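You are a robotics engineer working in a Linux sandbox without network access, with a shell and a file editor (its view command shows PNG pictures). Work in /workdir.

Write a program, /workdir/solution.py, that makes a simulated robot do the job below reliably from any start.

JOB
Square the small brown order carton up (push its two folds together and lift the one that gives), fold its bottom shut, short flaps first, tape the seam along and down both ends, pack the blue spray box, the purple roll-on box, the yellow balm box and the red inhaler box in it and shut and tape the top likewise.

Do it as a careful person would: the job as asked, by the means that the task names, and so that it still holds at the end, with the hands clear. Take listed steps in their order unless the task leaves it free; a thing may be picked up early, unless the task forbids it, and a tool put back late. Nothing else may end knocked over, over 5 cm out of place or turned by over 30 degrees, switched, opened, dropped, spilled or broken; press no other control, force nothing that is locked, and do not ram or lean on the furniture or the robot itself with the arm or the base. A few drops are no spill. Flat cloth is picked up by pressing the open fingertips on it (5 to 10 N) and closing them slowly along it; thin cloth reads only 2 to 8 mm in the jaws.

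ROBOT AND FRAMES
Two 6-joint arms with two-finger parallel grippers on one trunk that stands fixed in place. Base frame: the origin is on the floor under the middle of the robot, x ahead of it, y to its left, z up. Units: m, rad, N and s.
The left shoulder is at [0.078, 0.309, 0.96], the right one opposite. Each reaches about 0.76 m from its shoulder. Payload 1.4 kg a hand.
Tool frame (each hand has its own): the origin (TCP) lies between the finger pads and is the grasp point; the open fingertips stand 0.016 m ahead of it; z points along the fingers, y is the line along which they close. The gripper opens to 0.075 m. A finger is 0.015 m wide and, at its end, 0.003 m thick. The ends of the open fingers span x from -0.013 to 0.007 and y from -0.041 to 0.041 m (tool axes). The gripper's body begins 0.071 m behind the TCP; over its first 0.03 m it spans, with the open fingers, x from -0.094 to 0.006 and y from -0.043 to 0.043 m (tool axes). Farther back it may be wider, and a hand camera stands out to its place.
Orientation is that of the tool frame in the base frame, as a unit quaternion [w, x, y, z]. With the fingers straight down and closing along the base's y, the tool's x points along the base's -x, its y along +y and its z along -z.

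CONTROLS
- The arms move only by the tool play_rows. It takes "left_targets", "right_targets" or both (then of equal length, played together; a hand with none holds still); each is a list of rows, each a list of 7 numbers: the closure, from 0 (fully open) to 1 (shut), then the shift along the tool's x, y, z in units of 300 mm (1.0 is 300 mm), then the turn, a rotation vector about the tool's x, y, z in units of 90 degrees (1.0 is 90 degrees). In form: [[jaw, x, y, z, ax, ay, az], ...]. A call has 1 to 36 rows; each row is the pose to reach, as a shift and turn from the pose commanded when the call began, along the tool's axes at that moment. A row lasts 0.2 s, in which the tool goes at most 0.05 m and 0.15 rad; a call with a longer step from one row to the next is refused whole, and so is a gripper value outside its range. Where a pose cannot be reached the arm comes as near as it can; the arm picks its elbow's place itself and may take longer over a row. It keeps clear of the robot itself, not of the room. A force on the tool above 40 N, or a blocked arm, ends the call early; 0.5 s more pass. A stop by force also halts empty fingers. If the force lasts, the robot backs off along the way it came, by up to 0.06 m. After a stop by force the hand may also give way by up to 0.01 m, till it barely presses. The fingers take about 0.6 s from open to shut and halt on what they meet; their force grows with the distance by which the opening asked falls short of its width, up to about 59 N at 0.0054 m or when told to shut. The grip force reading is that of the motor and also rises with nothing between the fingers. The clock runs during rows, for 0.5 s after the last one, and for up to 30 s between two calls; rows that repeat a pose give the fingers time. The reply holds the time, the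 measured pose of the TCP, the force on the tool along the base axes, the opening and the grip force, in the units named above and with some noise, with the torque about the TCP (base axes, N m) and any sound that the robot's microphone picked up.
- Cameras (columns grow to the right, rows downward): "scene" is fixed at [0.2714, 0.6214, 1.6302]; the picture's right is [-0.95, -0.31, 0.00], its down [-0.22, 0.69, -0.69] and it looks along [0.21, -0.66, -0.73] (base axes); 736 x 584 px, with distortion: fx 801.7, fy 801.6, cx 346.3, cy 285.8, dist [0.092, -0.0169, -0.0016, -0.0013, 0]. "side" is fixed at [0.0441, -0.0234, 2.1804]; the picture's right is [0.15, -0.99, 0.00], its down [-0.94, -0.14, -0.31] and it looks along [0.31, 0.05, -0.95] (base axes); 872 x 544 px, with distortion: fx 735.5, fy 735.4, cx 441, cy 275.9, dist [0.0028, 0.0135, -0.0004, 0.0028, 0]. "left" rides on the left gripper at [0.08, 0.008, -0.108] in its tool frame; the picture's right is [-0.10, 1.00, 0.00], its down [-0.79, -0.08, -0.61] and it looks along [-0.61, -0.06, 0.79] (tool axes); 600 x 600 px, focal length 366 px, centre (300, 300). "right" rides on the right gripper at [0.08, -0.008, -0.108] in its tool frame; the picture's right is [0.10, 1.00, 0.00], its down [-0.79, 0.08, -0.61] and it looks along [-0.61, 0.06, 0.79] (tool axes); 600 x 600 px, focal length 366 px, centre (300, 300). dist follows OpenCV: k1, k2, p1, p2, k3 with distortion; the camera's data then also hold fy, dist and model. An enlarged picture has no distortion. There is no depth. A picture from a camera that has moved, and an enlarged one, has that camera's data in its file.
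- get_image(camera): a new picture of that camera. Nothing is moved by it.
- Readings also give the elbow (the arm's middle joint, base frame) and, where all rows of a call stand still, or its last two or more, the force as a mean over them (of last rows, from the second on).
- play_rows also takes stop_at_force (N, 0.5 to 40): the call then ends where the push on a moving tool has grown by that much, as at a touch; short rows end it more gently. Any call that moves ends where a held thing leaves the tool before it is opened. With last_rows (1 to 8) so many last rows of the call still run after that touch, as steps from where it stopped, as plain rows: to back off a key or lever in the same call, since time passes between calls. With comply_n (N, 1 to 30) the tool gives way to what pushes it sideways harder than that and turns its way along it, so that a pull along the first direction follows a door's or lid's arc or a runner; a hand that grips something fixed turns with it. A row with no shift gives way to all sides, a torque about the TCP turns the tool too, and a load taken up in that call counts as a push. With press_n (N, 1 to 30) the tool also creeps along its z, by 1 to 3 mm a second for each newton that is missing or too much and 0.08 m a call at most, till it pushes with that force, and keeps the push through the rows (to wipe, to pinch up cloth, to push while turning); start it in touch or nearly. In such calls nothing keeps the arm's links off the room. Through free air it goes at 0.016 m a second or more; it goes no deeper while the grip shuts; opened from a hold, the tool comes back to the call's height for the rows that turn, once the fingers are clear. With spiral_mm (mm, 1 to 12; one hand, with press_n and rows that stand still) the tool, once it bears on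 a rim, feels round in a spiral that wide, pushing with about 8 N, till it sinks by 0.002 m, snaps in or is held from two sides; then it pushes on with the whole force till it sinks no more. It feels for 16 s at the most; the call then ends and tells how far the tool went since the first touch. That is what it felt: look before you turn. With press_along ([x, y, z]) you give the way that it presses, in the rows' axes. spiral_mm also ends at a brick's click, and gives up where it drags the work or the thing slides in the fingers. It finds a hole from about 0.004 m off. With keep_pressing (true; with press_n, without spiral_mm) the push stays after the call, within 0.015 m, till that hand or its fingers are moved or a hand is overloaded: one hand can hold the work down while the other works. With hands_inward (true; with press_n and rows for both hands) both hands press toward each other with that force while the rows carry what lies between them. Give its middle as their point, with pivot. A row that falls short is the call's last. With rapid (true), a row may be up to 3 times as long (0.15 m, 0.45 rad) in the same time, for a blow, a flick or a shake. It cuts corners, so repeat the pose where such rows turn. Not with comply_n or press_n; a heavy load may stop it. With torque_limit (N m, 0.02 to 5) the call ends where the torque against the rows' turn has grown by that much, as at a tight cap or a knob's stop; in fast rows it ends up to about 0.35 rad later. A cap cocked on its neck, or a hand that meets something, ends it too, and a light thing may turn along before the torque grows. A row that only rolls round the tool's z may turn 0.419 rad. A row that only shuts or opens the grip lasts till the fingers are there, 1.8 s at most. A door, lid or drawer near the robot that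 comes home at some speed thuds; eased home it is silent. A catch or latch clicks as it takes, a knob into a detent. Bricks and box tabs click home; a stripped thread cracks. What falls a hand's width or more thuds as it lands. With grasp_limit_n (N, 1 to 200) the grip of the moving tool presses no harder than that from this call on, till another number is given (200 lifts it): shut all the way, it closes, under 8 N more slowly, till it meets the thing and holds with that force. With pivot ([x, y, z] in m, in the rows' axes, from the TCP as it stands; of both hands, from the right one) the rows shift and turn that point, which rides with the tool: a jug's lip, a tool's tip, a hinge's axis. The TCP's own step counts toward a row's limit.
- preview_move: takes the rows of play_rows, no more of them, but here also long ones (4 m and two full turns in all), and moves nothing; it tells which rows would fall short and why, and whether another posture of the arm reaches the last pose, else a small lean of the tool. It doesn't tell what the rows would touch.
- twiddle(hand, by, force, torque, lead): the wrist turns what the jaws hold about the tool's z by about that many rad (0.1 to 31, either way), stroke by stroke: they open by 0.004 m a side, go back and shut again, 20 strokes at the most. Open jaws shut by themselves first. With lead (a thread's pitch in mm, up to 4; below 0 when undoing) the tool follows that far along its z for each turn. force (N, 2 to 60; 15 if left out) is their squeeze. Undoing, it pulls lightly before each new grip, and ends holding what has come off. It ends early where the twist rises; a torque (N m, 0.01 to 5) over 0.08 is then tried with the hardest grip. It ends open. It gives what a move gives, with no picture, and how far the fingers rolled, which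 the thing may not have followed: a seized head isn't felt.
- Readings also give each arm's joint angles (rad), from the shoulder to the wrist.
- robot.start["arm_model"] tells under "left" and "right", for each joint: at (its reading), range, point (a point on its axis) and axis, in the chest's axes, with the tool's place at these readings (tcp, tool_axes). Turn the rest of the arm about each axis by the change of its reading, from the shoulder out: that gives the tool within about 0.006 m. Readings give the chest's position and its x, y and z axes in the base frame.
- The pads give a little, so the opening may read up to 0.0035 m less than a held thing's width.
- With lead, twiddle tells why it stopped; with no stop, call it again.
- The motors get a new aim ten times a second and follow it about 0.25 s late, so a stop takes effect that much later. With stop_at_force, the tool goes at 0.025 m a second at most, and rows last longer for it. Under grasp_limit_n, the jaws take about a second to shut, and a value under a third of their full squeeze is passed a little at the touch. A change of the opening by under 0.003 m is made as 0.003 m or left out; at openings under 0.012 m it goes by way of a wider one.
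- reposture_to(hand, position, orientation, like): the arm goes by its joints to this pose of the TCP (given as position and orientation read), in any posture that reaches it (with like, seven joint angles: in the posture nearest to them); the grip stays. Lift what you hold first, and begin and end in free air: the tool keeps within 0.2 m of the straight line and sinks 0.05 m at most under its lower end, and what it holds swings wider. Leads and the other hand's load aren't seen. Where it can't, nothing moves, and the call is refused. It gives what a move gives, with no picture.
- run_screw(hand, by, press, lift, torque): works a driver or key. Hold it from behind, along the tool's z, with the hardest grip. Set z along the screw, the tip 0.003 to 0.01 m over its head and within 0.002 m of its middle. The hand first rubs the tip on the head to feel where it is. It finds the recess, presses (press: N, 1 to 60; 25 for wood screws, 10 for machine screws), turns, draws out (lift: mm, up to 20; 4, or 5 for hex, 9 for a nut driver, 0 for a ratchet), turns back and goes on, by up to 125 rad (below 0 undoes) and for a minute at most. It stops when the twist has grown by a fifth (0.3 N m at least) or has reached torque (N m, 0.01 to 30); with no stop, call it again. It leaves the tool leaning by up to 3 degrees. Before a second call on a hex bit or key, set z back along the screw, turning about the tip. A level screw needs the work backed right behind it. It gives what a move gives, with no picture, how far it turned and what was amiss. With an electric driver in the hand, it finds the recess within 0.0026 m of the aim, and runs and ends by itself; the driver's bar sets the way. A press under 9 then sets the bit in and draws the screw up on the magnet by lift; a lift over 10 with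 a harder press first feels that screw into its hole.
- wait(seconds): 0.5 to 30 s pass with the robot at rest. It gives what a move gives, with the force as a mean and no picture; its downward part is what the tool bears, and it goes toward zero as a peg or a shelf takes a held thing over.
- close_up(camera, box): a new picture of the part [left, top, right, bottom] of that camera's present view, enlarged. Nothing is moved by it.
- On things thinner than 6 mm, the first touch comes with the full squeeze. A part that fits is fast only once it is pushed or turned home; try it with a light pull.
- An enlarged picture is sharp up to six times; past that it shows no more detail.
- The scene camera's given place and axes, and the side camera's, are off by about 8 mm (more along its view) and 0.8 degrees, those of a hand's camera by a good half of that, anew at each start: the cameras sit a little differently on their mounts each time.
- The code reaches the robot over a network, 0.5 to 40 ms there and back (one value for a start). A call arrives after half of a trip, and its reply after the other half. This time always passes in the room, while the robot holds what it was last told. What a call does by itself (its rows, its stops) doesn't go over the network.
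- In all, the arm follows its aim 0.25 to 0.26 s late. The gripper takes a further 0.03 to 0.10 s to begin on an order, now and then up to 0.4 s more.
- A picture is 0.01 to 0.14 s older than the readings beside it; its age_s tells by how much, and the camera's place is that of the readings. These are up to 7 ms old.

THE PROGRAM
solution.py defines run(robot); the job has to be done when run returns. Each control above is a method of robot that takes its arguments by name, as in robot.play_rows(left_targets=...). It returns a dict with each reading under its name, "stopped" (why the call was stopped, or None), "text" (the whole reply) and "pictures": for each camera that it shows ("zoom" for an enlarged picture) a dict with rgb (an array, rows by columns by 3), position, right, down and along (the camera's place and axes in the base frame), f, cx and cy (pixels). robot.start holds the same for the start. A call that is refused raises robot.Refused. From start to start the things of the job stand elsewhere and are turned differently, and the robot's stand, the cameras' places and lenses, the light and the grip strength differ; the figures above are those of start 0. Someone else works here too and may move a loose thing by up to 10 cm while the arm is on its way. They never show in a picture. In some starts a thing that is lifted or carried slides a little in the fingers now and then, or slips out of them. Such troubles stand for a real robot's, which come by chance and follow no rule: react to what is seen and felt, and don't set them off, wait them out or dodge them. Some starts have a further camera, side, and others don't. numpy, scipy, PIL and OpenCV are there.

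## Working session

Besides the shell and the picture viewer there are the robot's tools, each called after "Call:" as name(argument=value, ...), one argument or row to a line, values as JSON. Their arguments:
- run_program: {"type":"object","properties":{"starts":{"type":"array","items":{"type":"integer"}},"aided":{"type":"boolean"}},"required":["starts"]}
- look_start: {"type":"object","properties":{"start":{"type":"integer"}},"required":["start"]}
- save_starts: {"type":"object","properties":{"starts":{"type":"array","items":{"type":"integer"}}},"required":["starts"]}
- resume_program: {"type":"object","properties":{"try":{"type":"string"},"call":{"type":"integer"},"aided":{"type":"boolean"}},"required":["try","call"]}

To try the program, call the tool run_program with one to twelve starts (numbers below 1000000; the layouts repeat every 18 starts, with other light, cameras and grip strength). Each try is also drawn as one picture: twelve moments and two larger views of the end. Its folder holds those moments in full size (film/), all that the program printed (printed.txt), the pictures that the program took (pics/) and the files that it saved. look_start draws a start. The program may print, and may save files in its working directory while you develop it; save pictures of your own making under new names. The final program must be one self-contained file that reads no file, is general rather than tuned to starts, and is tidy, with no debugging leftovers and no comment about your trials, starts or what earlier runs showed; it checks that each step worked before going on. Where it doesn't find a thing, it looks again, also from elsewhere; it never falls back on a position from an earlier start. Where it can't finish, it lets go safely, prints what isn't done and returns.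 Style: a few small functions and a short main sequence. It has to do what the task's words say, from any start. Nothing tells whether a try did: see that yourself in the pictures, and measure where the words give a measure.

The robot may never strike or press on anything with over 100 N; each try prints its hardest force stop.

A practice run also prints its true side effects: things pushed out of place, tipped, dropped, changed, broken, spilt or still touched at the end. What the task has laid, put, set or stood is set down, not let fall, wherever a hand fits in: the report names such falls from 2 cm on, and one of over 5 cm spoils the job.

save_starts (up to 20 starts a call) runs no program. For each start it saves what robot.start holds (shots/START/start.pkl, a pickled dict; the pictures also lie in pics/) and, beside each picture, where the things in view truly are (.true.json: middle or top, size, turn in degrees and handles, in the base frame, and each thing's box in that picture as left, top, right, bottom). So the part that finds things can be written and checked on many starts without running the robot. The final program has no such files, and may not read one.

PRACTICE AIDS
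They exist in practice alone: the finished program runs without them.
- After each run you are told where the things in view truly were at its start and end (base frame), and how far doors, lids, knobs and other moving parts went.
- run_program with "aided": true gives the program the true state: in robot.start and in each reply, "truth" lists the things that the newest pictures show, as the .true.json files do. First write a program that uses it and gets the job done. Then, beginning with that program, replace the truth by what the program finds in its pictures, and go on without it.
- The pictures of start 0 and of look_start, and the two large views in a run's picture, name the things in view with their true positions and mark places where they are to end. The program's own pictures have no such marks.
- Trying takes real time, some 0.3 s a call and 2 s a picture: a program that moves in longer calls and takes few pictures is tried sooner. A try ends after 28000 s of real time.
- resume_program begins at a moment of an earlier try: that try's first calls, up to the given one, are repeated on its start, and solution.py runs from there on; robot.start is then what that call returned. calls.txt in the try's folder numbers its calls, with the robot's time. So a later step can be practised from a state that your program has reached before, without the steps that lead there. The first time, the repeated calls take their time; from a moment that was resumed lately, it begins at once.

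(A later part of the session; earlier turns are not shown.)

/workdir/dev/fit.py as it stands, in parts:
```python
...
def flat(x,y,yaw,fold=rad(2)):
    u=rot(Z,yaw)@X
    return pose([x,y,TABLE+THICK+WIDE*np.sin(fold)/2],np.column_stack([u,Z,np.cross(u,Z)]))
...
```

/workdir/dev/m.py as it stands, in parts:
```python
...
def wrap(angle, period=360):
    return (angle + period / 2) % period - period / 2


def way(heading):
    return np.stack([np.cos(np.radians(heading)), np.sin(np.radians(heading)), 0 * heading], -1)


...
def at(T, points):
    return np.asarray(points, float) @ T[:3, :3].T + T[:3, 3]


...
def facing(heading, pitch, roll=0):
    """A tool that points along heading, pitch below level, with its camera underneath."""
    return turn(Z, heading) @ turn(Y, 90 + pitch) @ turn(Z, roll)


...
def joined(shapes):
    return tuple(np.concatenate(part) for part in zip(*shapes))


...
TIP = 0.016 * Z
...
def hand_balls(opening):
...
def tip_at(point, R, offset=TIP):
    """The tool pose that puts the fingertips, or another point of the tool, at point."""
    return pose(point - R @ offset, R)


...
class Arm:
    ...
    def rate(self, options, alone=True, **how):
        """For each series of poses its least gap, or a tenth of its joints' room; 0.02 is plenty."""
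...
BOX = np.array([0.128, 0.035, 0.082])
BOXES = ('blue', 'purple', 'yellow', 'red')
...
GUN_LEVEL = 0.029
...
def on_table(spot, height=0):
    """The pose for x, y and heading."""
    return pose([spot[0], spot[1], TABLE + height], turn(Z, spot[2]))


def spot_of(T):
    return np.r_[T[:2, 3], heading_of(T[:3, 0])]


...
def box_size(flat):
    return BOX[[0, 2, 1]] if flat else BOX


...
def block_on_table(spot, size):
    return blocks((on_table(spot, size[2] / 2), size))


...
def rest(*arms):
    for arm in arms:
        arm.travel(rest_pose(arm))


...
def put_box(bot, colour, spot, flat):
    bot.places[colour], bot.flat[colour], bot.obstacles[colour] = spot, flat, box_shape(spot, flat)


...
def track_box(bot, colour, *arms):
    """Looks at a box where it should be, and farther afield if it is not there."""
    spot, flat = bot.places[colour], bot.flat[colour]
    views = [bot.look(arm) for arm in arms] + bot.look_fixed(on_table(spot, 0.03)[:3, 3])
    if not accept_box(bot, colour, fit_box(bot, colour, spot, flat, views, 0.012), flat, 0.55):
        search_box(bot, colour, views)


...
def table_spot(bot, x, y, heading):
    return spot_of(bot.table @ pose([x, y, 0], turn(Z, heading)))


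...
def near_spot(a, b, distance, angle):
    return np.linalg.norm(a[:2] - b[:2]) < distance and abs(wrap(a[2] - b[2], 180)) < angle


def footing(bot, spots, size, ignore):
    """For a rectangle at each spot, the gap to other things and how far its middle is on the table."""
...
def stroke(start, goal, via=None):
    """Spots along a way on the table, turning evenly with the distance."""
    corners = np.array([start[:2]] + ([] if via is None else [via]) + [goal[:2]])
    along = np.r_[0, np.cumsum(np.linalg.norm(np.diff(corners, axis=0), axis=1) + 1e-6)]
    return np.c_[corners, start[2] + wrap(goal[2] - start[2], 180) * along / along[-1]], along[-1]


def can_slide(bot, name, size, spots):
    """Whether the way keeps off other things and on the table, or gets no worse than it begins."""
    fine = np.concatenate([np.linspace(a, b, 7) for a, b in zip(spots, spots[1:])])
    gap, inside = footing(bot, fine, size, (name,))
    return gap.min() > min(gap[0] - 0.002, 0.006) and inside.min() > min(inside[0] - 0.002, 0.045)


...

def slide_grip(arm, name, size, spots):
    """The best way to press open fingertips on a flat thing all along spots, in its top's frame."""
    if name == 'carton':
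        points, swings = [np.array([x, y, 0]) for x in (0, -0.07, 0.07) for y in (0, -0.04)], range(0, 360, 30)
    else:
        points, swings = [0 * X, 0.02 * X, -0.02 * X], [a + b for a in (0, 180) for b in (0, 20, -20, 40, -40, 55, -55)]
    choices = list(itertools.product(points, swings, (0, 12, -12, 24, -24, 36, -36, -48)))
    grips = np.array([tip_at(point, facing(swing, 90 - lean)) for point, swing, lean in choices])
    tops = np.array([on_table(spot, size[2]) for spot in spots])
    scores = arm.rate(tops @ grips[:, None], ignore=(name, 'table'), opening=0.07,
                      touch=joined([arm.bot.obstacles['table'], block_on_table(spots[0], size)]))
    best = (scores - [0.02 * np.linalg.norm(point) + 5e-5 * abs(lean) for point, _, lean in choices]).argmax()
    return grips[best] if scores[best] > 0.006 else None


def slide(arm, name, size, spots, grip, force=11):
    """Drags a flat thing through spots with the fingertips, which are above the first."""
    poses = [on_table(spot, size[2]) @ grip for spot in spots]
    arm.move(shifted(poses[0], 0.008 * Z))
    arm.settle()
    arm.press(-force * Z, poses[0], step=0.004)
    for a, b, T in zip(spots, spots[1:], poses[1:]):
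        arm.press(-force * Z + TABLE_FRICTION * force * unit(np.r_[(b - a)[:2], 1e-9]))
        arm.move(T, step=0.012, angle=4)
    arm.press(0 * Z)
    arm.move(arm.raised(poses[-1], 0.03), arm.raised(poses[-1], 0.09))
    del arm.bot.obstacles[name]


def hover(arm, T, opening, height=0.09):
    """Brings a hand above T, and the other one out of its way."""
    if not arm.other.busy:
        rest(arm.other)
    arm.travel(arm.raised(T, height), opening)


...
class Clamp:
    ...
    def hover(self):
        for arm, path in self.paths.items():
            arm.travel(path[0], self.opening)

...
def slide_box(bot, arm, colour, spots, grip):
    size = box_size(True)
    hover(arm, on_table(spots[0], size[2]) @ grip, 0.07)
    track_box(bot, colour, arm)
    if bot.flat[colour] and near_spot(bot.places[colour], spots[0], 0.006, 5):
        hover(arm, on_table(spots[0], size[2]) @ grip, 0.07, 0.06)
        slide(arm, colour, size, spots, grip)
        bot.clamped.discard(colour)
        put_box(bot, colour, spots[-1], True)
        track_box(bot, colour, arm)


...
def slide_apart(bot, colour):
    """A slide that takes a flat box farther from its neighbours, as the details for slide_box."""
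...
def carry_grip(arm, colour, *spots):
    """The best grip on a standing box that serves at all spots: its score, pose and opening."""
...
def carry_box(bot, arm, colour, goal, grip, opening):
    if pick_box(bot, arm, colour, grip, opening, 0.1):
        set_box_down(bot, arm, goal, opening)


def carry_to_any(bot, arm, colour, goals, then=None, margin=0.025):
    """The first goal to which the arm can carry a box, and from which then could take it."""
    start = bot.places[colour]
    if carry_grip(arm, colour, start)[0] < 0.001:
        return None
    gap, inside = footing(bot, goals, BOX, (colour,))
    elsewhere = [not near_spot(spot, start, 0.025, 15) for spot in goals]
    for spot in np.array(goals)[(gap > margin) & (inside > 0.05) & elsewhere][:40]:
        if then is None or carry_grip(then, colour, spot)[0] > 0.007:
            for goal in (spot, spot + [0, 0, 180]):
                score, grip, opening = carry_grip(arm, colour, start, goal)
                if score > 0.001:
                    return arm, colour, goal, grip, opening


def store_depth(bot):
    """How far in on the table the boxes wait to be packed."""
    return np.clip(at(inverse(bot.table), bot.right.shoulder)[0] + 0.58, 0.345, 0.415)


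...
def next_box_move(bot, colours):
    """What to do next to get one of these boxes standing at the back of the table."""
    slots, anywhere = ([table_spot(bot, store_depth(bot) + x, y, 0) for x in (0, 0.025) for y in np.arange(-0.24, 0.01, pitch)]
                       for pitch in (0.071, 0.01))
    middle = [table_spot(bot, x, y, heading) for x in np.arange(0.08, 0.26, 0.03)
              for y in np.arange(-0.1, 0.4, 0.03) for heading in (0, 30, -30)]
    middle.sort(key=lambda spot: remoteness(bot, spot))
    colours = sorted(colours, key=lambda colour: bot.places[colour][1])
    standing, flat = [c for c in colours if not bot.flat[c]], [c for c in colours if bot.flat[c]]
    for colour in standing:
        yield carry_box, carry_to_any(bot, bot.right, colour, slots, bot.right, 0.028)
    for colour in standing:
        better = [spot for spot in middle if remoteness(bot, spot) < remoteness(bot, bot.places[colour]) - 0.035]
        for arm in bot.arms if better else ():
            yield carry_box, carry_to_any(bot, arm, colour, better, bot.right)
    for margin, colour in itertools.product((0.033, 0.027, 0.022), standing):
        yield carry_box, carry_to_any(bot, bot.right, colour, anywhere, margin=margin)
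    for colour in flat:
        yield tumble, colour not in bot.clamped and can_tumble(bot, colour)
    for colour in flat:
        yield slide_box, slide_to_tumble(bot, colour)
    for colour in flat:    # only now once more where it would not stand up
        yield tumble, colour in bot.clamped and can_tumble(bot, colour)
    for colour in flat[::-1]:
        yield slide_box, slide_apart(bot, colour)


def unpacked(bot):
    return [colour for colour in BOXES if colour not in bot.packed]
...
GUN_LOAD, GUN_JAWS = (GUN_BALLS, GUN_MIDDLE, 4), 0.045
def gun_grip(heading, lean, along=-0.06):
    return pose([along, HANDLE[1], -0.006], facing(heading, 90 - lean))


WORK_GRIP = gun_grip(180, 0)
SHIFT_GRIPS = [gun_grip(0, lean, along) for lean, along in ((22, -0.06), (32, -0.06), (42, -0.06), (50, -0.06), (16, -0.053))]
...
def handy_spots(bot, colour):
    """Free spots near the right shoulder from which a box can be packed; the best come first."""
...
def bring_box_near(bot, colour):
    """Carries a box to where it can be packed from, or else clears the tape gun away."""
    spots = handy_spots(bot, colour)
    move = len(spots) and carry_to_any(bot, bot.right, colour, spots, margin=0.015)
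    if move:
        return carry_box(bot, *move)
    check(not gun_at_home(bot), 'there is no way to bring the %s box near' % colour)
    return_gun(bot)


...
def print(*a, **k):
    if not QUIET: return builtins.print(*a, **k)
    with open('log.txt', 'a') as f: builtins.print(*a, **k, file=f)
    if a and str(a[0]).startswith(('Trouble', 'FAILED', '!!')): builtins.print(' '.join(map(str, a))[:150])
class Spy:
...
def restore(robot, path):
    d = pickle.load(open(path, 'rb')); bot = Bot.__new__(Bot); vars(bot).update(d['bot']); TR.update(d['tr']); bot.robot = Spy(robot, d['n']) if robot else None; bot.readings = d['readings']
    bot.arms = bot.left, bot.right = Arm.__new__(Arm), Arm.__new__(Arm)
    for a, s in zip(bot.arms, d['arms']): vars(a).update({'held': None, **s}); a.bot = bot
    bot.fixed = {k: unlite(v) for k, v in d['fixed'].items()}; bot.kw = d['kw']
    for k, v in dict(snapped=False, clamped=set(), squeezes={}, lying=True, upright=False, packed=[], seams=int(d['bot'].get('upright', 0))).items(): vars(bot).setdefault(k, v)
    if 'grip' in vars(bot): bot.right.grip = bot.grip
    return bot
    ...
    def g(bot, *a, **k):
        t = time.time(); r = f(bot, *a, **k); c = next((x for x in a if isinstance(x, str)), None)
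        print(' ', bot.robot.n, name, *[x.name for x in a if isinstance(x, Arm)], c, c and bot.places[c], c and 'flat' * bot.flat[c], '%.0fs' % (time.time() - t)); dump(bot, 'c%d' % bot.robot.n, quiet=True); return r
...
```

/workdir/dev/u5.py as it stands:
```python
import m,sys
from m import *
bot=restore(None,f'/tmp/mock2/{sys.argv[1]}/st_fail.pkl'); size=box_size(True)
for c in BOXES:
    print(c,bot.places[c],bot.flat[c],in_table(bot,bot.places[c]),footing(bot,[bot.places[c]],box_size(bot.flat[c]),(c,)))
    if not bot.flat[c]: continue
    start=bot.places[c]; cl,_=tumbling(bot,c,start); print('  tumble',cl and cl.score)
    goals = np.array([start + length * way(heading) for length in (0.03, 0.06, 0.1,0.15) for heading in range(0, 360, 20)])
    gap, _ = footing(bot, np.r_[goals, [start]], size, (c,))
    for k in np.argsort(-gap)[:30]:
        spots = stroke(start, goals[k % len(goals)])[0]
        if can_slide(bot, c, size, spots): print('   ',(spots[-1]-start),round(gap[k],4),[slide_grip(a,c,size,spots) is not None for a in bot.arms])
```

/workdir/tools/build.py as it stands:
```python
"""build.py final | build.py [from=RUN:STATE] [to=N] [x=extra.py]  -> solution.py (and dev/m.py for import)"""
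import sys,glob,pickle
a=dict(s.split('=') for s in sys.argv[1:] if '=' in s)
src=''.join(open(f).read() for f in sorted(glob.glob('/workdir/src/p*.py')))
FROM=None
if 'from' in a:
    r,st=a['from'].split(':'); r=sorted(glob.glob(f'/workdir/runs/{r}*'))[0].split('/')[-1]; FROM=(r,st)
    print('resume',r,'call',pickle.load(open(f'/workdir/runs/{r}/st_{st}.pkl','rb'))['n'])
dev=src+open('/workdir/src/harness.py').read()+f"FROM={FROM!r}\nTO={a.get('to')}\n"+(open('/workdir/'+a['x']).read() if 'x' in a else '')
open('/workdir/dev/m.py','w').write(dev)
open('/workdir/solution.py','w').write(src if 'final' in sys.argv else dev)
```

View /workdir/v/b.png

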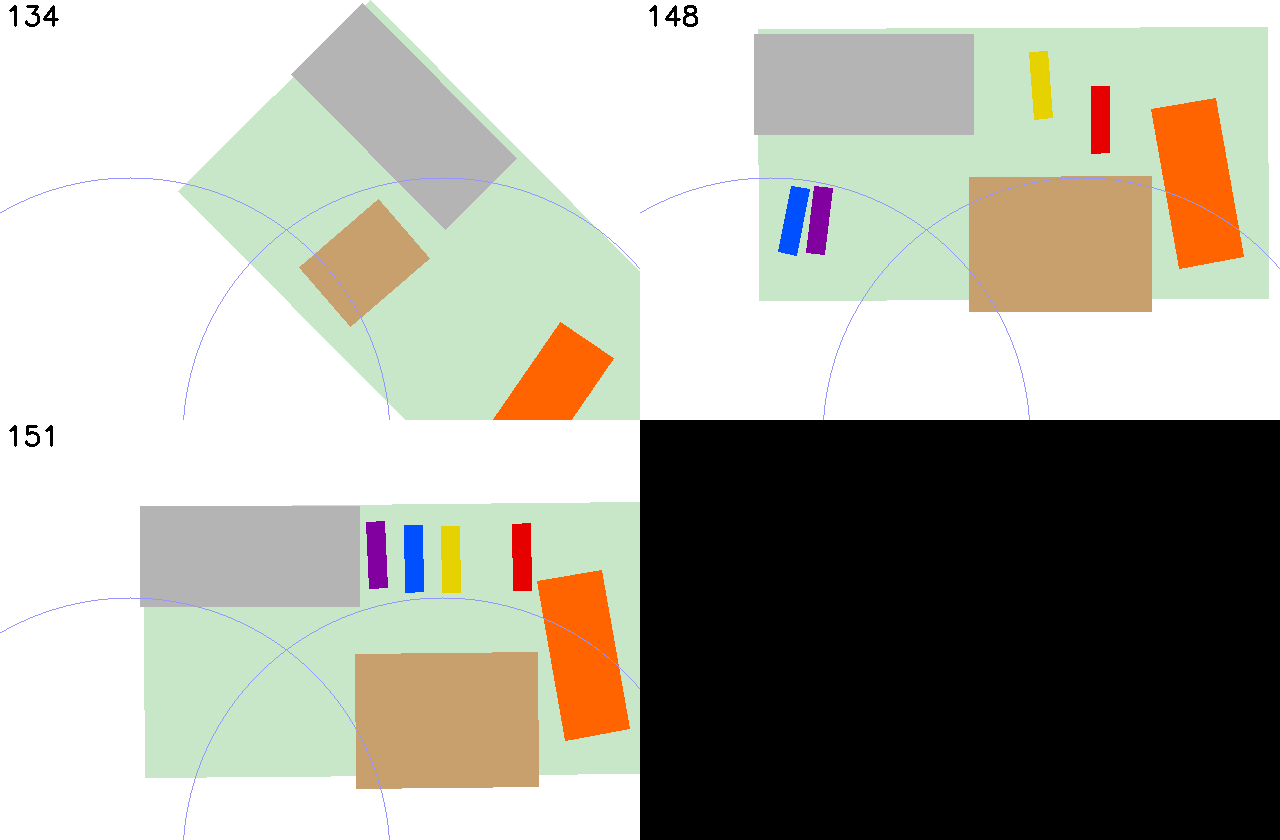

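```bash
cd /workdir; python3 - <<'E'
import sys; sys.path.insert(0,'tools'); from ed import *
sub(p5,'''def slide_grip(arm, name, size, spots):''','''def slide_jaws(size):
    """The opening with which both fingertips stand on a thing's top."""
    return 0.07 if size[1] > 0.07 else 0.016


def slide_grip(arm, name, size, spots):''')
sub(p5,'press open fingertips on a flat thing all along','press open fingertips on a thing all along')
sub(p5,"ignore=(name, 'table'), opening=0.07,","ignore=(name, 'table'), opening=slide_jaws(size),")
sub(p5,'Drags a flat thing through spots','Drags a thing through spots')
sub(p5,'''    size = box_size(True)
    hover(arm, on_table(spots[0], size[2]) @ grip, 0.07)
    track_box(bot, colour, arm)
    if bot.flat[colour] and near_spot(bot.places[colour], spots[0], 0.006, 5):
        hover(arm, on_table(spots[0], size[2]) @ grip, 0.07, 0.06)
        slide(arm, colour, size, spots, grip)
        bot.clamped.discard(colour)
        put_box(bot, colour, spots[-1], True)
''','''    flat, size = bot.flat[colour], box_size(bot.flat[colour])
    hover(arm, on_table(spots[0], size[2]) @ grip, slide_jaws(size))
    track_box(bot, colour, arm)
    if bot.flat[colour] == flat and near_spot(bot.places[colour], spots[0], 0.006, 5):
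        hover(arm, on_table(spots[0], size[2]) @ grip, slide_jaws(size), 0.06)
        slide(arm, colour, size, spots, grip)
        bot.clamped.discard(colour)
        put_box(bot, colour, spots[-1], flat)
''')
sub(p5,'''def store_depth(bot):''','''def slide_out(bot, colour, *arms):
    """A lengthwise slide for a standing box that leaves the fingers no room, as the details for slide_box."""
    start = bot.places[colour]
    if max(carry_grip(arm, colour, start)[0] for arm in arms) > 0.001:
        return None
    for length, swing, arm in itertools.product((0.06, 0.1, 0.14), (0, 180, 20, -20, 160, 200), arms):
        spots = stroke(start, start + length * way(start[2] + swing))[0]
        if can_slide(bot, colour, BOX, spots) and carry_grip(arm, colour, spots[-1])[0] > 0.005:
            grip = slide_grip(arm, colour, BOX, spots)
            if grip is not None:
                return arm, colour, spots, grip


def store_depth(bot):''')
sub(p5,'''        yield slide_box, slide_apart(bot, colour)
''','''        yield slide_box, slide_apart(bot, colour)
    for colour in standing:
        yield slide_box, slide_out(bot, colour, *bot.arms)
''')
sub(pp,'''    """Carries a box to where it can be packed from, or else clears the tape gun away."""
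    spots = handy_spots(bot, colour)
    move = len(spots) and carry_to_any(bot, bot.right, colour, spots, margin=0.015)
    if move:
        return carry_box(bot, *move)
''','''    """Carries a box to where it can be packed from, or else makes room for that."""
    spots = handy_spots(bot, colour)
    if move := len(spots) and carry_to_any(bot, bot.right, colour, spots, margin=0.015):
        return carry_box(bot, *move)
    if move := slide_out(bot, colour, bot.right):
        return slide_box(bot, *move)
''')
E
python3 tools/build.py; cd dev; cat > u6.py <<'E'
import m,sys
from m import *
bot=restore(None,f'/tmp/mock2/134/st_fail.pkl')
print(bot.places['gun'],bot.places['home'])
for s in bot.places['gun'],bot.places['home']:
    grips=SHIFT_GRIPS+[WORK_GRIP,gun_grip(0,0),gun_grip(0,10),gun_grip(180,-15),gun_grip(180,-30),gun_grip(180,15)]
    options = np.array([on_table(s, GUN_LEVEL + lift) for lift in (0, 0.05)]) @ np.array(grips)[:, None]
    print(bot.right.rate(options, ignore=('gun',), opening=GUN_JAWS))
for s in (148,151):
    bot=restore(None,f'/tmp/mock2/{s}/st_fail.pkl')
    for c in BOXES:
        r=slide_out(bot,c,*bot.arms); print(s,c,r and (r[0].name,r[2][-1]-r[2][0],r[3][:3,2]))
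E
python3 u6.py; grep -v "^    !!" /tmp/stress1.txt | tail -n +55
```

```text
[  0.118  -0.49  -34.358] [  0.09   -0.545 -35.   ]
[-0.046 -0.055 -0.042 -0.055 -0.034 -0.052 -0.007 -0.023 -0.056 -0.057 -0.013]
[-0.003 -0.009 -0.013 -0.015  0.006 -0.004  0.006  0.006 -0.014 -0.021 -0.001]
148 blue ('left', array([-0.059,  0.011,  0.   ]), array([ 0.,  0., -1.]))
148 purple ('left', array([ 0.059, -0.008,  0.   ]), array([ 0.119, -0.17 , -0.978]))
148 yellow None
148 red None
151 blue None
151 purple ('right', array([-0.06 , -0.003,  0.   ]), array([-0.337, -0.481, -0.809]))
151 yellow None
151 red None
    Trouble: there is no way to move the boxes 
150 6 ok t=1708 [(891, 'gun')]
152 8 ok t=1775 [(43, 'purple'), (142, 'red')]
154 10 FAILED t=229 [(117, 'blue')] 
    Trouble: there is no way to move the boxes 
153 9 ok t=1700 [(586, 'blue'), (878, 'gun')]
156 12 ok t=1710 [(42, 'purple'), (476, 'gun')]
155 11 ok t=1769 [(81, 'yellow'), (124, 'red')]
```

```bash
cd /workdir; cp dev/m.py /tmp/frozen/m.py; cd dev; python3 u4.py 154; grep -E "box|tumble" /tmp/mock2/154/out.txt | cut -c1-100| head -24;  python3 u5.py 154; cd ..; export OMP_NUM_THREADS=1 OPENBLAS_NUM_THREADS=1; for s in 148 151 154; do python3 tools/dry2.py $s; done
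```

```text
  37 carry_box right yellow [ 0.67  -0.343 -0.571]  0s
  55 carry_box right purple [ 0.674 -0.27  -1.72 ]  0s
  77 tumble red [   0.531    0.128 -105.   ]  0s
  95 carry_box right red [  0.673  -0.192 178.549]  0s
  111 slide_box left blue [  0.38    0.013 -90.   ] flat 0s
  117 tumble blue [  0.389   0.079 -90.965] flat 0s
  139 tumble blue [ 0.455  0.076 90.528]  0s
  157 carry_box left blue [ 0.411 -0.027 -0.522]  0s
!! call 157 store_boxes:1693
Trouble: there is no way to move the boxes
!! call 166 store_boxes:1693
Trouble: there is no way to move the boxes
!! call 174 store_boxes:1693
Trouble: there is no way to move the boxes
blue [ 0.411 -0.027 -0.522] False [0.081 0.14  0.084] (array([0.038]), array([0.081]))
purple [ 0.674 -0.27  -1.72 ] False [ 0.347 -0.1   -1.114] (array([0.038]), array([0.173]))
yellow [ 0.67  -0.343 -0.571] False [ 0.343 -0.173  0.035] (array([0.037]), array([0.177]))
red [  0.673  -0.192 178.549] False [  0.345  -0.022 179.154] (array([0.042]), array([0.175]))
148 4 FAILED t=261 [(95, 'yellow')] 
    !! call 183 store_boxes:1713 
    Trouble: there is no way to move the boxes 
    !! call 192 store_boxes:1713 
    !! call 200 store_boxes:1713
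151 7 ok t=1785 [(85, 'purple'), (125, 'purple')]
154 10 FAILED t=229 [(117, 'blue')] 
    !! call 157 store_boxes:1713 
    Trouble: there is no way to move the boxes 
    !! call 166 store_boxes:1713 
    !! call 174 store_boxes:1713
```

View /workdir/v/b.png

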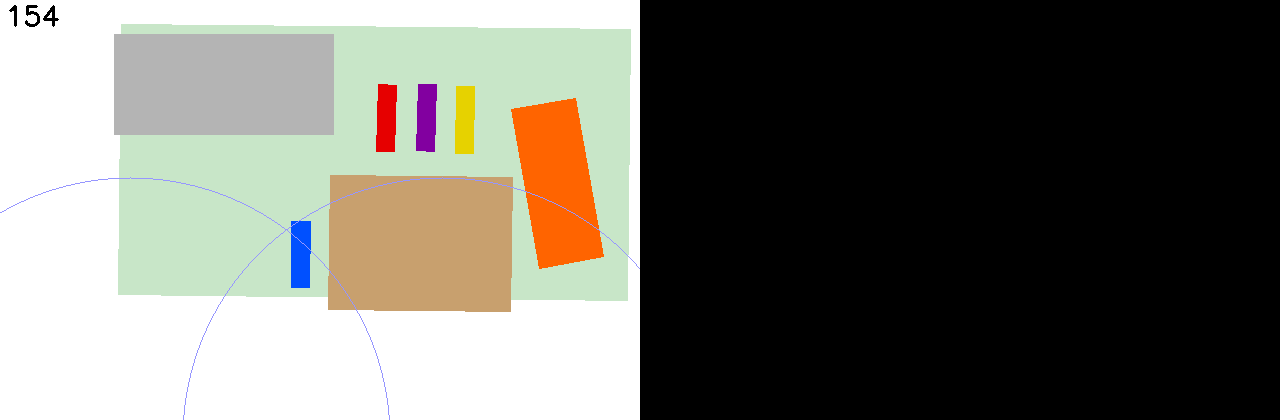

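```bash
cd /workdir/dev; cat > u7.py <<'E'
import m,sys
from m import *
bot=restore(None,f'/tmp/mock2/{sys.argv[1]}/st_fail.pkl'); c=sys.argv[2]
print(store_depth(bot),bot.places['gun'],spot_of(bot.table),[(a.name,carry_grip(a,c,bot.places[c])[0]) for a in bot.arms])
for x in (-0.02,0,0.025,0.05):
  for y in np.arange(-0.3,0.03,0.01):
    s=table_spot(bot,store_depth(bot)+x,y,0); g,i=footing(bot,[s],BOX,(c,))
    if g[0]>0.015: print(x,round(y,2),g,i,[round(carry_grip(bot.right,c,*a)[0],4) for a in ([s],[bot.places[c],s],[bot.places[c],s+[0,0,180]])])
E
python3 u7.py 154 blue; python3 u4.py 148 ; grep -E "box|tumble" /tmp/mock2/148/out.txt | cut -c1-100| head -14; python3 u5.py 148;  grep -v "^    !!" /tmp/stress1.txt | tail -n +62
```

```text
0.345 [ 0.549 -0.521 10.   ] [ 0.329 -0.167 -0.606] [('left', np.float64(0.008)), ('right', np.float64(0.008))]
-0.02 -0.24 [0.016] [0.195] [np.float64(0.0051), np.float64(0.0051), np.float64(-0.0471)]
-0.02 -0.23 [0.022] [0.195] [np.float64(0.0047), np.float64(0.0047), np.float64(-0.0471)]
0 -0.24 [0.016] [0.175] [np.float64(0.0051), np.float64(0.0051), np.float64(-0.0495)]
0 -0.23 [0.022] [0.175] [np.float64(0.0011), np.float64(0.0011), np.float64(-0.0495)]
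0.025 -0.24 [0.016] [0.15] [np.float64(0.0076), np.float64(0.0076), np.float64(-0.0513)]
0.025 -0.23 [0.022] [0.15] [np.float64(0.0018), np.float64(0.0018), np.float64(-0.0513)]
0.05 -0.29 [0.021] [0.125] [np.float64(0.005), np.float64(0.005), np.float64(-0.0567)]
0.05 -0.28 [0.023] [0.125] [np.float64(0.008), np.float64(0.008), np.float64(-0.0567)]
0.05 -0.27 [0.025] [0.125] [np.float64(0.008), np.float64(0.008), np.float64(-0.0567)]
0.05 -0.26 [0.027] [0.125] [np.float64(0.008), np.float64(0.008), np.float64(-0.0567)]
0.05 -0.25 [0.029] [0.125] [np.float64(0.008), np.float64(0.008), np.float64(-0.0567)]
0.05 -0.24 [0.032] [0.125] [np.float64(0.0076), np.float64(0.0076), np.float64(-0.0567)]
0.05 -0.23 [0.022] [0.125] [np.float64(0.0018), np.float64(0.0018), np.float64(-0.0567)]
  37 carry_box right red [ 0.671 -0.335  0.203]  0s
  55 slide_box left yellow [  0.375   0.012 -90.   ] flat 0s
  77 tumble yellow [ 0.436  0.013 90.68 ]  1s
  95 carry_box right yellow [ 0.737 -0.221  4.218]  0s
  111 slide_box left purple [ 0.537  0.198 -7.519]  0s
  129 carry_box left purple [ 0.406 -0.029 -0.112]  0s
  147 carry_box left blue [ 0.405  0.065 -0.526]  0s
  165 carry_box right purple [ 0.669 -0.396 -0.12 ]  0s
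  183 carry_box left blue [ 0.403 -0.028  0.776]  0s
!! call 183 store_boxes:1713
Trouble: there is no way to move the boxes
!! call 192 store_boxes:1713
Trouble: there is no way to move the boxes
!! call 200 store_boxes:1713
blue [ 0.403 -0.028  0.776] False [0.078 0.14  0.552] (array([0.036]), array([0.078]))
purple [ 0.669 -0.396 -0.12 ] False [ 0.342 -0.229 -0.343] (array([0.026]), array([0.178]))
yellow [ 0.737 -0.221  4.218] False [ 0.411 -0.054  3.995] (array([0.075]), array([0.109]))
red [ 0.671 -0.335  0.203] False [ 0.344 -0.168 -0.02 ] (array([0.026]), array([0.176]))
155 11 ok t=1769 [(81, 'yellow'), (124, 'red')]
158 14 ok t=1788 [(192, 'blue')]
157 13 ok t=1740 [(847, 'gun')]
160 16 ok t=1656 [(57, 'yellow'), (793, 'gun')]
```

View /workdir/v/b.png

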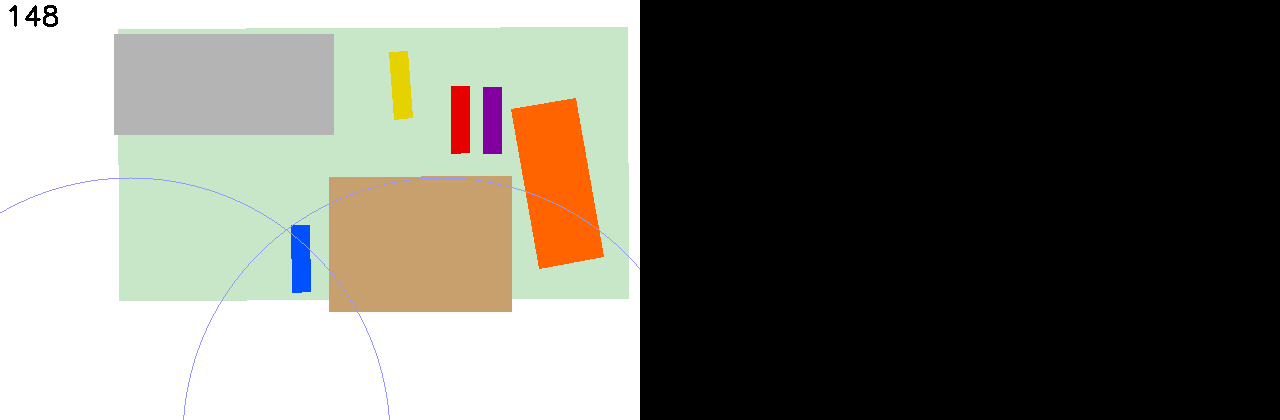

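```bash
cd /workdir; python3 - <<'E'
import sys; sys.path.insert(0,'tools'); from ed import *
sub(p5,'''def carry_to_any(bot, arm, colour, goals, then=None, margin=0.025):
    """The first goal to which the arm can carry a box, and from which then could take it."""''','''def carry_to_any(bot, arm, colour, goals, margin=0.025, least=0.007):
    """The first goal to which the arm can carry a box, that far from other things and with that score for the right hand."""''')
sub(p5,"        if then is None or carry_grip(then, colour, spot)[0] > 0.007:","        if carry_grip(bot.right, colour, spot)[0] > least:")
sub(p5,'''    slots, anywhere = ([table_spot(bot, store_depth(bot) + x, y, 0) for x in (0, 0.025) for y in np.arange(-0.24, 0.01, pitch)]
                       for pitch in (0.071, 0.01))
''','''    slots = [table_spot(bot, store_depth(bot) + x, y, 0) for x in (0, 0.025) for y in np.arange(-0.24, 0.01, 0.071)]
    anywhere = [table_spot(bot, store_depth(bot) + x, y, 0) for x in (0, 0.025, 0.05) for y in np.arange(-0.26, 0.02, 0.01)]
''')
sub(p5,"carry_to_any(bot, bot.right, colour, slots, bot.right, 0.028)","carry_to_any(bot, bot.right, colour, slots, 0.028, 0.006)")
sub(p5,"carry_to_any(bot, arm, colour, better, bot.right)","carry_to_any(bot, arm, colour, better)")
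sub(p5,'''    for margin, colour in itertools.product((0.033, 0.027, 0.022), standing):
        yield carry_box, carry_to_any(bot, bot.right, colour, anywhere, margin=margin)
''','''    for room, colour in itertools.product(((0.028, 0.005), (0.021, 0.003), (0.014, 0.001)), standing):
        yield carry_box, carry_to_any(bot, bot.right, colour, anywhere, *room)
''')
sub(pp,"carry_to_any(bot, bot.right, colour, spots, margin=0.015)","carry_to_any(bot, bot.right, colour, spots, 0.015, 0.001)")
E
grep -n "carry_to_any" src/*.py | cut -c1-150; python3 tools/build.py;  cp dev/m.py /tmp/frozen/m.py; pkill xargs; pkill -f dry2.py; grep -v "^    !!" /tmp/stress1.txt | tail -n +66; export OMP_NUM_THREADS=1 OPENBLAS_NUM_THREADS=1; python3 tools/dry2.py 148 & python3 tools/dry2.py 154; wait; grep -E "box|tumble" /tmp/mock2/{148,154}/out.txt | cut -c1-100
cat > x/so.py <<'E'
QUIET = False
def extra(bot):
    for colour, length in (('purple', -0.08), ('blue', 0.03), ('purple', 0.06)):
        start = bot.places[colour]; d = way(wrap(start[2], 180) + 15 * (length == 0.06))
        spots = stroke(start, start + length * d)[0]
        grip = slide_grip(bot.right, colour, BOX, spots)
        print(colour, can_slide(bot, colour, BOX, spots), grip is not None and (grip[:3, 3], grip[:3, 2]), spots)
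        if grip is not None: slide_box(bot, bot.right, colour, spots, grip)
    rest(bot.right)
E
python3 tools/build.py from=164_start3006:8 to=8 x=x/so.py
```

```text
src/p5_boxes.py:379:def carry_to_any(bot, arm, colour, goals, margin=0.025, least=0.007):
src/p5_boxes.py:432:        yield carry_box, carry_to_any(bot, bot.right, colour, slots, 0.028, 0.006)
src/p5_boxes.py:436:            yield carry_box, carry_to_any(bot, arm, colour, better)
src/p5_boxes.py:438:        yield carry_box, carry_to_any(bot, bot.right, colour, anywhere, *room)
src/p8b_pack.py:91:    if move := len(spots) and carry_to_any(bot, bot.right, colour, spots, 0.015, 0.001):
159 15 ok t=1726 [(639, 'blue')]
154 10 ok t=1712 [(117, 'blue'), (448, 'gun')]
148 4 ok t=1750 [(95, 'yellow'), (911, 'gun')]
/tmp/mock2/148/out.txt:  37 carry_box right red [ 0.671 -0.335  0.203]  0s
/tmp/mock2/148/out.txt:  55 slide_box left yellow [  0.375   0.012 -90.   ] flat 0s
/tmp/mock2/148/out.txt:  77 tumble yellow [ 0.436  0.013 90.68 ]  0s
/tmp/mock2/148/out.txt:  95 carry_box right yellow [ 0.737 -0.221  4.218]  0s
/tmp/mock2/148/out.txt:  111 slide_box left purple [ 0.537  0.198 -7.519]  0s
/tmp/mock2/148/out.txt:  129 carry_box left purple [ 0.406 -0.029 -0.112]  0s
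/tmp/mock2/148/out.txt:  147 carry_box left blue [ 0.405  0.065 -0.526]  0s
/tmp/mock2/148/out.txt:  165 carry_box right purple [ 0.668 -0.156 -0.12 ]  0s
/tmp/mock2/148/out.txt:  183 carry_box left blue [ 0.403 -0.028  0.776]  0s
/tmp/mock2/148/out.txt:  201 carry_box right blue [ 0.717 -0.428  0.604]  0s
/tmp/mock2/148/out.txt:== 4 stand the boxes aside: call 201 t=271 real 4 cpu 4
/tmp/mock2/148/out.txt:  605 carry_box right red [  0.417  -0.325 -29.152]  0s
/tmp/mock2/148/out.txt:  655 carry_box right purple [  0.415  -0.322 -29.493]  0s
/tmp/mock2/148/out.txt:  705 carry_box right blue [  0.415  -0.324 -27.227]  0s
/tmp/mock2/148/out.txt:  755 carry_box right yellow [  0.412  -0.325 -28.223]  0s
/tmp/mock2/148/out.txt:== 9 pack the boxes: call 789 t=1472 real 18 cpu 17
/tmp/mock2/154/out.txt:  37 carry_box right yellow [ 0.67  -0.343 -0.571]  0s
/tmp/mock2/154/out.txt:  55 carry_box right purple [ 0.674 -0.27  -1.72 ]  0s
/tmp/mock2/154/out.txt:  77 tumble red [   0.531    0.128 -105.   ]  0s
/tmp/mock2/154/out.txt:  95 carry_box right red [  0.673  -0.192 178.549]  0s
/tmp/mock2/154/out.txt:  111 slide_box left blue [  0.38    0.013 -90.   ] flat 0s
/tmp/mock2/154/out.txt:  117 tumble blue [  0.389   0.079 -90.965] flat 0s
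/tmp/mock2/154/out.txt:  139 tumble blue [ 0.455  0.076 90.528]  0s
/tmp/mock2/154/out.txt:  157 carry_box left blue [ 0.411 -0.027 -0.522]  0s
/tmp/mock2/154/out.txt:  175 carry_box right blue [ 0.719 -0.418 -0.685]  0s
/tmp/mock2/154/out.txt:== 4 stand the boxes aside: call 175 t=238 real 4 cpu 4
/tmp/mock2/154/out.txt:  581 carry_box right yellow [  0.414  -0.327 -29.173]  0s
/tmp/mock2/154/out.txt:  631 carry_box right purple [  0.412  -0.326 -29.42 ]  0s
/tmp/mock2/154/out.txt:  681 carry_box right red [  0.411  -0.325 150.011]  0s
/tmp/mock2/154/out.txt:  731 carry_box right blue [  0.413  -0.323 -29.223]  0s
/tmp/mock2/154/out.txt:== 9 pack the boxes: call 765 t=1437 real 17 cpu 17
resume 164_start3006 call 897
```

```bash
cd /workdir; export OMP_NUM_THREADS=1 OPENBLAS_NUM_THREADS=1; (seq 200 307 | xargs -P 2 -I{} sh -c 'nice timeout 900 python3 tools/dry2.py {} 2>&1 | tail -8' > /tmp/stress2.txt 2>&1 &) ; echo started
```

```text
started
```

Call:
resume_program(
  try="164_start3006",
  call=897,
)

```text
start 3006: the program ran to its end; ended at 1410 s after 1 calls; force stops 0; side effects: none; picture: runs/165_start3006/film.png
truly, at the start (base frame, m): small brown order carton middle [0.51, -0.21, 0.742], turned -100.0 degrees; blue spray box middle [0.511, 0.222, 0.781], turned 3.0 degrees; small brown order carton inside top [0.464, -0.201, 0.818], turned -100.0 degrees; purple roll-on box middle [0.575, 0.15, 0.781], turned -5.0 degrees; yellow balm box middle [0.496, 0.081, 0.781], turned 6.0 degrees; red inhaler box middle [0.504, -0.012, 0.757], turned 0.0 degrees; small brown order carton left bottom flap middle [0.429, -0.169, 0.748], turned to 0.0 degrees (shut 90.0, open 0.0); small brown order carton front bottom flap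 middle [0.42, -0.193, 0.742], turned to 0.0 degrees (shut 90.0, open 0.0); small brown order carton back bottom flap middle [0.394, -0.341, 0.751], turned to 0.0 degrees (shut 90.0, open 0.0); small brown order carton left wall middle [0.515, -0.185, 0.748], turned to 2.0 degrees (shut 90.0, open 0.0); small brown order carton back wall middle [0.483, -0.357, 0.751], turned to 178.0 degrees (shut 90.0, open 0.0); small brown order carton left top flap middle [0.601, -0.2, 0.748], turned to 0.0 degrees (shut 90.0, open 0.0); small brown order carton front top flap middle [0.6, -0.226, 0.742], turned to 0.0 degrees (shut 90.0, open 0.0); small brown order carton back top flap middle [0.573, -0.373, 0.751], turned to 0.0 degrees (shut 90.0, open 0.0)
truly, at the end (base frame, m): 
truly, parts that move: small brown order carton left bottom flap turns from 90 (shut) to 0 (open) degrees: 0 at the start, 0 to 0 on the way, 0 at the end; small brown order carton front bottom flap turns from 90 (shut) to 0 (open) degrees: 0 at the start, 0 to 0.1 on the way, 0.1 at the end; small brown order carton back bottom flap turns from 90 (shut) to 0 (open) degrees: 0 at the start, 0 to 0 on the way, 0 at the end; small brown order carton left wall turns from 90 (shut) to 0 (open) degrees: 2 at the start, 2 to 2 on the way, 2 at the end; small brown order carton back wall turns from 90 (shut) to 0 (open) degrees: 178 at the start, 178 to 178 on the way, 178 at the end; small brown order carton left top flap turns from 90 (shut) to 0 (open) degrees: 0 at the start, 0 to 0 on the way, 0 at the end; small brown order carton front top flap turns from 90 (shut) to 0 (open) degrees: 0 at the start, 0 to 0.1 on the way, 0.1 at the end; small brown order carton back top flap turns from 90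 (shut) to 0 (open) degrees: 0 at the start, 0 to 0 on the way, 0 at the end
purple True False [[ 0.718 -0.242 -0.303]
 [ 0.638 -0.242 -0.303]]
blue True False [[ 0.721 -0.447 -0.535]
 [ 0.751 -0.447 -0.535]]
purple True False [[ 0.718 -0.242 -0.303]
 [ 0.776 -0.227 -0.303]]
```

```bash
cd /workdir/dev; cat > u8.py <<'E'
import m,sys
from m import *
m.QUIET=False
bot=restore(None,'/workdir/runs/164_start3006/st_8.pkl'); arm=bot.right; size=BOX
for name in ('purple','red'):
  start=bot.places[name]; spots=stroke(start,start-0.06*way(wrap(start[2],180)))[0]
  points, swings = [0 * X, 0.02 * X, -0.02 * X,-0.045*X,0.045*X], [a + b for a in (0, 180) for b in (0, 20, -20, 40, -40, 55, -55)]
  choices = list(itertools.product(points, swings, (0, 12, -12, 24, -24, 36, -36, -48,48)))
  grips = np.array([tip_at(point, facing(swing, 90 - lean)) for point, swing, lean in choices])
  tops = np.array([on_table(spot, size[2]) for spot in spots])
  for touch in (None,joined([arm.bot.obstacles['table'], block_on_table(spots[0], size)])):
    scores = arm.rate(tops @ grips[:, None], ignore=(name, 'table'), opening=0.016,touch=touch)
    print(name,[(choices[k][0][0],choices[k][1:],round(scores[k],4)) for k in np.argsort(-scores)[:6]])
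print(hand_balls(0.016).round(3))
E
python3 u8.py; grep -v "^    !!" /tmp/stress2.txt | grep -v " ok "; grep -c " ok " /tmp/stress2.txt
```

```text
purple [(np.float64(-0.02), (40, 48), np.float64(0.02)), (np.float64(-0.02), (20, 48), np.float64(0.02)), (np.float64(-0.045), (55, 48), np.float64(0.02)), (np.float64(-0.045), (40, 48), np.float64(0.02)), (np.float64(-0.045), (20, 36), np.float64(0.02)), (np.float64(0.0), (20, 48), np.float64(0.02))]
purple [(np.float64(-0.02), (40, 48), np.float64(0.02)), (np.float64(-0.02), (20, 48), np.float64(0.02)), (np.float64(-0.045), (55, 48), np.float64(0.02)), (np.float64(-0.045), (40, 48), np.float64(0.02)), (np.float64(-0.045), (20, 36), np.float64(0.02)), (np.float64(0.0), (20, 48), np.float64(0.02))]
red [(np.float64(0.045), (220, 48), np.float64(0.02)), (np.float64(0.02), (200, 48), np.float64(0.02)), (np.float64(0.02), (180, 48), np.float64(0.02)), (np.float64(0.0), (200, 48), np.float64(0.02)), (np.float64(0.045), (200, 36), np.float64(0.02)), (np.float64(0.045), (200, 48), np.float64(0.02))]
red [(np.float64(0.045), (220, 48), np.float64(0.02)), (np.float64(0.02), (200, 48), np.float64(0.02)), (np.float64(0.02), (180, 48), np.float64(0.02)), (np.float64(0.0), (200, 48), np.float64(0.02)), (np.float64(0.045), (200, 36), np.float64(0.02)), (np.float64(0.045), (200, 48), np.float64(0.02))]
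[[-0.044  0.    -0.11   0.035]
 [-0.044  0.    -0.14   0.035]
 [ 0.     0.    -0.112  0.015]
 [ 0.02   0.    -0.112  0.014]
 [ 0.04   0.    -0.112  0.014]
 [ 0.06   0.    -0.112  0.013]
 [ 0.082  0.    -0.112  0.02 ]
 [ 0.    -0.01   0.012  0.005]
 [-0.001 -0.012 -0.001  0.007]
 [-0.002 -0.014 -0.015  0.008]
 [-0.004 -0.016 -0.028  0.01 ]
 [-0.005 -0.018 -0.042  0.011]
 [-0.006 -0.02  -0.055  0.013]
 [-0.016 -0.01  -0.003  0.006]
 [-0.032 -0.012 -0.017  0.008]
 [-0.049 -0.015 -0.032  0.01 ]
 [-0.066 -0.018 -0.046  0.011]
 [-0.082 -0.02  -0.06   0.013]
 [-0.075 -0.028 -0.086  0.021]
 [-0.044 -0.028 -0.086  0.021]
 [-0.012 -0.028 -0.086  0.021]
 [ 0.     0.01   0.012  0.005]
 [-0.001  0.012 -0.001  0.007]
 [-0.002  0.014 -0.015  0.008]
 [-0.004  0.016 -0.028  0.01 ]
 [-0.005  0.018 -0.042  0.011]
 [-0.006  0.02  -0.055  0.013]
 [-0.016  0.01  -0.003  0.006]
 [-0.032  0.012 -0.017  0.008]
 [-0.049  0.015 -0.032  0.01 ]
 [-0.066  0.018 -0.046  0.011]
 [-0.082  0.02  -0.06   0.013]
 [-0.075  0.028 -0.086  0.021]
 [-0.044  0.028 -0.086  0.021]
 [-0.012  0.028 -0.086  0.021]]
36
```

```bash
cd /workdir; python3 - <<'E'
import sys; sys.path.insert(0,'tools'); from ed import *
sub(p5,'''        points, swings = [0 * X, 0.02 * X, -0.02 * X], [a + b for a in (0, 180) for b in (0, 20, -20, 40, -40, 55, -55)]
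''','''        points = [x * X for x in (0, 0.02, -0.02) + (0.036, -0.036) * (not arm.bot.flat[name])]
        swings = [a + b for a in (0, 180) for b in (0, 20, -20, 40, -40, 55, -55)]
''')
E
python3 tools/build.py from=164_start3006:8 to=8 x=x/so.py; cd dev; python3 - <<'E'
import m
from m import *
bot=restore(None,'/workdir/runs/164_start3006/st_8.pkl')
for colour, length in (('purple', -0.08), ('red', -0.06), ('yellow', -0.06),('blue',-0.06)):
    start = bot.places[colour]; d = way(wrap(start[2], 180))
    spots = stroke(start, start + length * d)[0]
    grip = slide_grip(bot.right, colour, BOX, spots)
    print(colour, can_slide(bot, colour, BOX, spots), grip is not None and (at(grip,TIP), grip[:3, 2]), spots[0])
E
```

```text
resume 164_start3006 call 897
purple True (array([-0.036,  0.   ,  0.   ]), array([ 0.552,  0.201, -0.809])) [ 0.718 -0.242 -0.303]
red True (array([0.036, 0.   , 0.   ]), array([-0.588,  0.   , -0.809])) [  0.722  -0.314 179.955]
yellow False (array([-0.036,  0.   ,  0.   ]), array([ 0.588,  0.   , -0.809])) [ 0.72  -0.383 -0.54 ]
blue False (array([-0.036,  0.   ,  0.   ]), array([ 0.552, -0.201, -0.809])) [ 0.721 -0.447 -0.535]
```

```bash
cd /workdir; cat > x/so.py <<'E'
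QUIET = False
def extra(bot):
    for colour, length, sw in (('purple', -0.06, 0), ('red', -0.06, 0), ('purple', 0.06, 20), ('red', -0.06, 20)):
        start = bot.places[colour]; d = way(wrap(start[2], 180) + sw)
        spots = stroke(start, start + length * d)[0]
        grip = slide_grip(bot.right, colour, BOX, spots)
        print(colour, can_slide(bot, colour, BOX, spots), grip is not None and (at(grip, TIP), grip[:3, 2]), spots[0], spots[1])
        if grip is not None: slide_box(bot, bot.right, colour, spots, grip)
    rest(bot.right)
E
python3 tools/build.py from=164_start3006:8 to=8 x=x/so.py
```

```text
resume 164_start3006 call 897
```

Call:
resume_program(
  try="164_start3006",
  call=897,
)

```text
start 3006: the program ran to its end; ended at 1459 s after 39 calls; force stops 0; side effects: none; picture: runs/166_start3006/film.png
truly, at the start (base frame, m): small brown order carton middle [0.51, -0.21, 0.742], turned -100.0 degrees; blue spray box middle [0.511, 0.222, 0.781], turned 3.0 degrees; small brown order carton inside top [0.464, -0.201, 0.818], turned -100.0 degrees; purple roll-on box middle [0.575, 0.15, 0.781], turned -5.0 degrees; yellow balm box middle [0.496, 0.081, 0.781], turned 6.0 degrees; red inhaler box middle [0.504, -0.012, 0.757], turned 0.0 degrees; small brown order carton left bottom flap middle [0.429, -0.169, 0.748], turned to 0.0 degrees (shut 90.0, open 0.0); small brown order carton front bottom flap middle [0.42, -0.193, 0.742], turned to 0.0 degrees (shut 90.0, open 0.0); small brown order carton back bottom flap middle [0.394, -0.341, 0.751], turned to 0.0 degrees (shut 90.0, open 0.0); small brown order carton left wall middle [0.515, -0.185, 0.748], turned to 2.0 degrees (shut 90.0, open 0.0); small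 brown order carton back wall middle [0.483, -0.357, 0.751], turned to 178.0 degrees (shut 90.0, open 0.0); small brown order carton left top flap middle [0.601, -0.2, 0.748], turned to 0.0 degrees (shut 90.0, open 0.0); small brown order carton front top flap middle [0.6, -0.226, 0.742], turned to 0.0 degrees (shut 90.0, open 0.0); small brown order carton back top flap middle [0.573, -0.373, 0.751], turned to 0.0 degrees (shut 90.0, open 0.0)
truly, at the end (base frame, m): small brown order carton middle [0.541, -0.051, 0.795], turned -49.0 degrees; blue spray box middle [0.723, -0.442, 0.781], turned -1.0 degrees; small brown order carton inside top [0.483, -0.102, 0.748], turned -49.0 degrees; purple roll-on box middle [0.737, -0.234, 0.781], turned 3.0 degrees; yellow balm box middle [0.723, -0.38, 0.781], turned -1.0 degrees; red inhaler box middle [0.745, -0.31, 0.781], turned -179.0 degrees; red tape gun middle [0.481, -0.46, 0.769], turned 43.0 degrees
truly, parts that move: small brown order carton left bottom flap turns from 90 (shut) to 0 (open) degrees: 0 at the start, 0 to 89.7 on the way, 89.7 at the end; small brown order carton front bottom flap turns from 90 (shut) to 0 (open) degrees: 0 at the start, 0 to 90 on the way, 90 at the end; small brown order carton back bottom flap turns from 90 (shut) to 0 (open) degrees: 0 at the start, 0 to 89.9 on the way, 89.9 at the end; small brown order carton left wall turns from 90 (shut) to 0 (open) degrees: 2 at the start, 2 to 2 on the way, 2 at the end; small brown order carton back wall turns from 90 (shut) to 0 (open) degrees: 178 at the start, 90.2 to 178 on the way, 90.2 at the end; small brown order carton left top flap turns from 90 (shut) to 0 (open) degrees: 0 at the start, 0 to 0 on the way, 0 at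 the end; small brown order carton front top flap turns from 90 (shut) to 0 (open) degrees: 0 at the start, -0.8 to 0 on the way, -0.8 at the end; small brown order carton back top flap turns from 90 (shut) to 0 (open) degrees: 0 at the start, 0 to 0.9 on the way, 0.9 at the end
purple True (array([-0.036,  0.   ,  0.   ]), array([ 0.552,  0.201, -0.809])) [ 0.718 -0.242 -0.303] [ 0.658 -0.242 -0.303]
  916 slide_box right purple [ 0.734 -0.237  2.915]  14s
red True (array([0.036, 0.   , 0.   ]), array([-0.588,  0.   , -0.809])) [  0.722  -0.314 179.955] [  0.662  -0.314 179.955]
  935 slide_box right red [ 0.742 -0.313  0.384]  13s
purple True False [ 0.734 -0.237  2.915] [ 0.789 -0.214  2.915]
red True False [ 0.742 -0.313  0.384] [ 0.686 -0.334  0.384]
```

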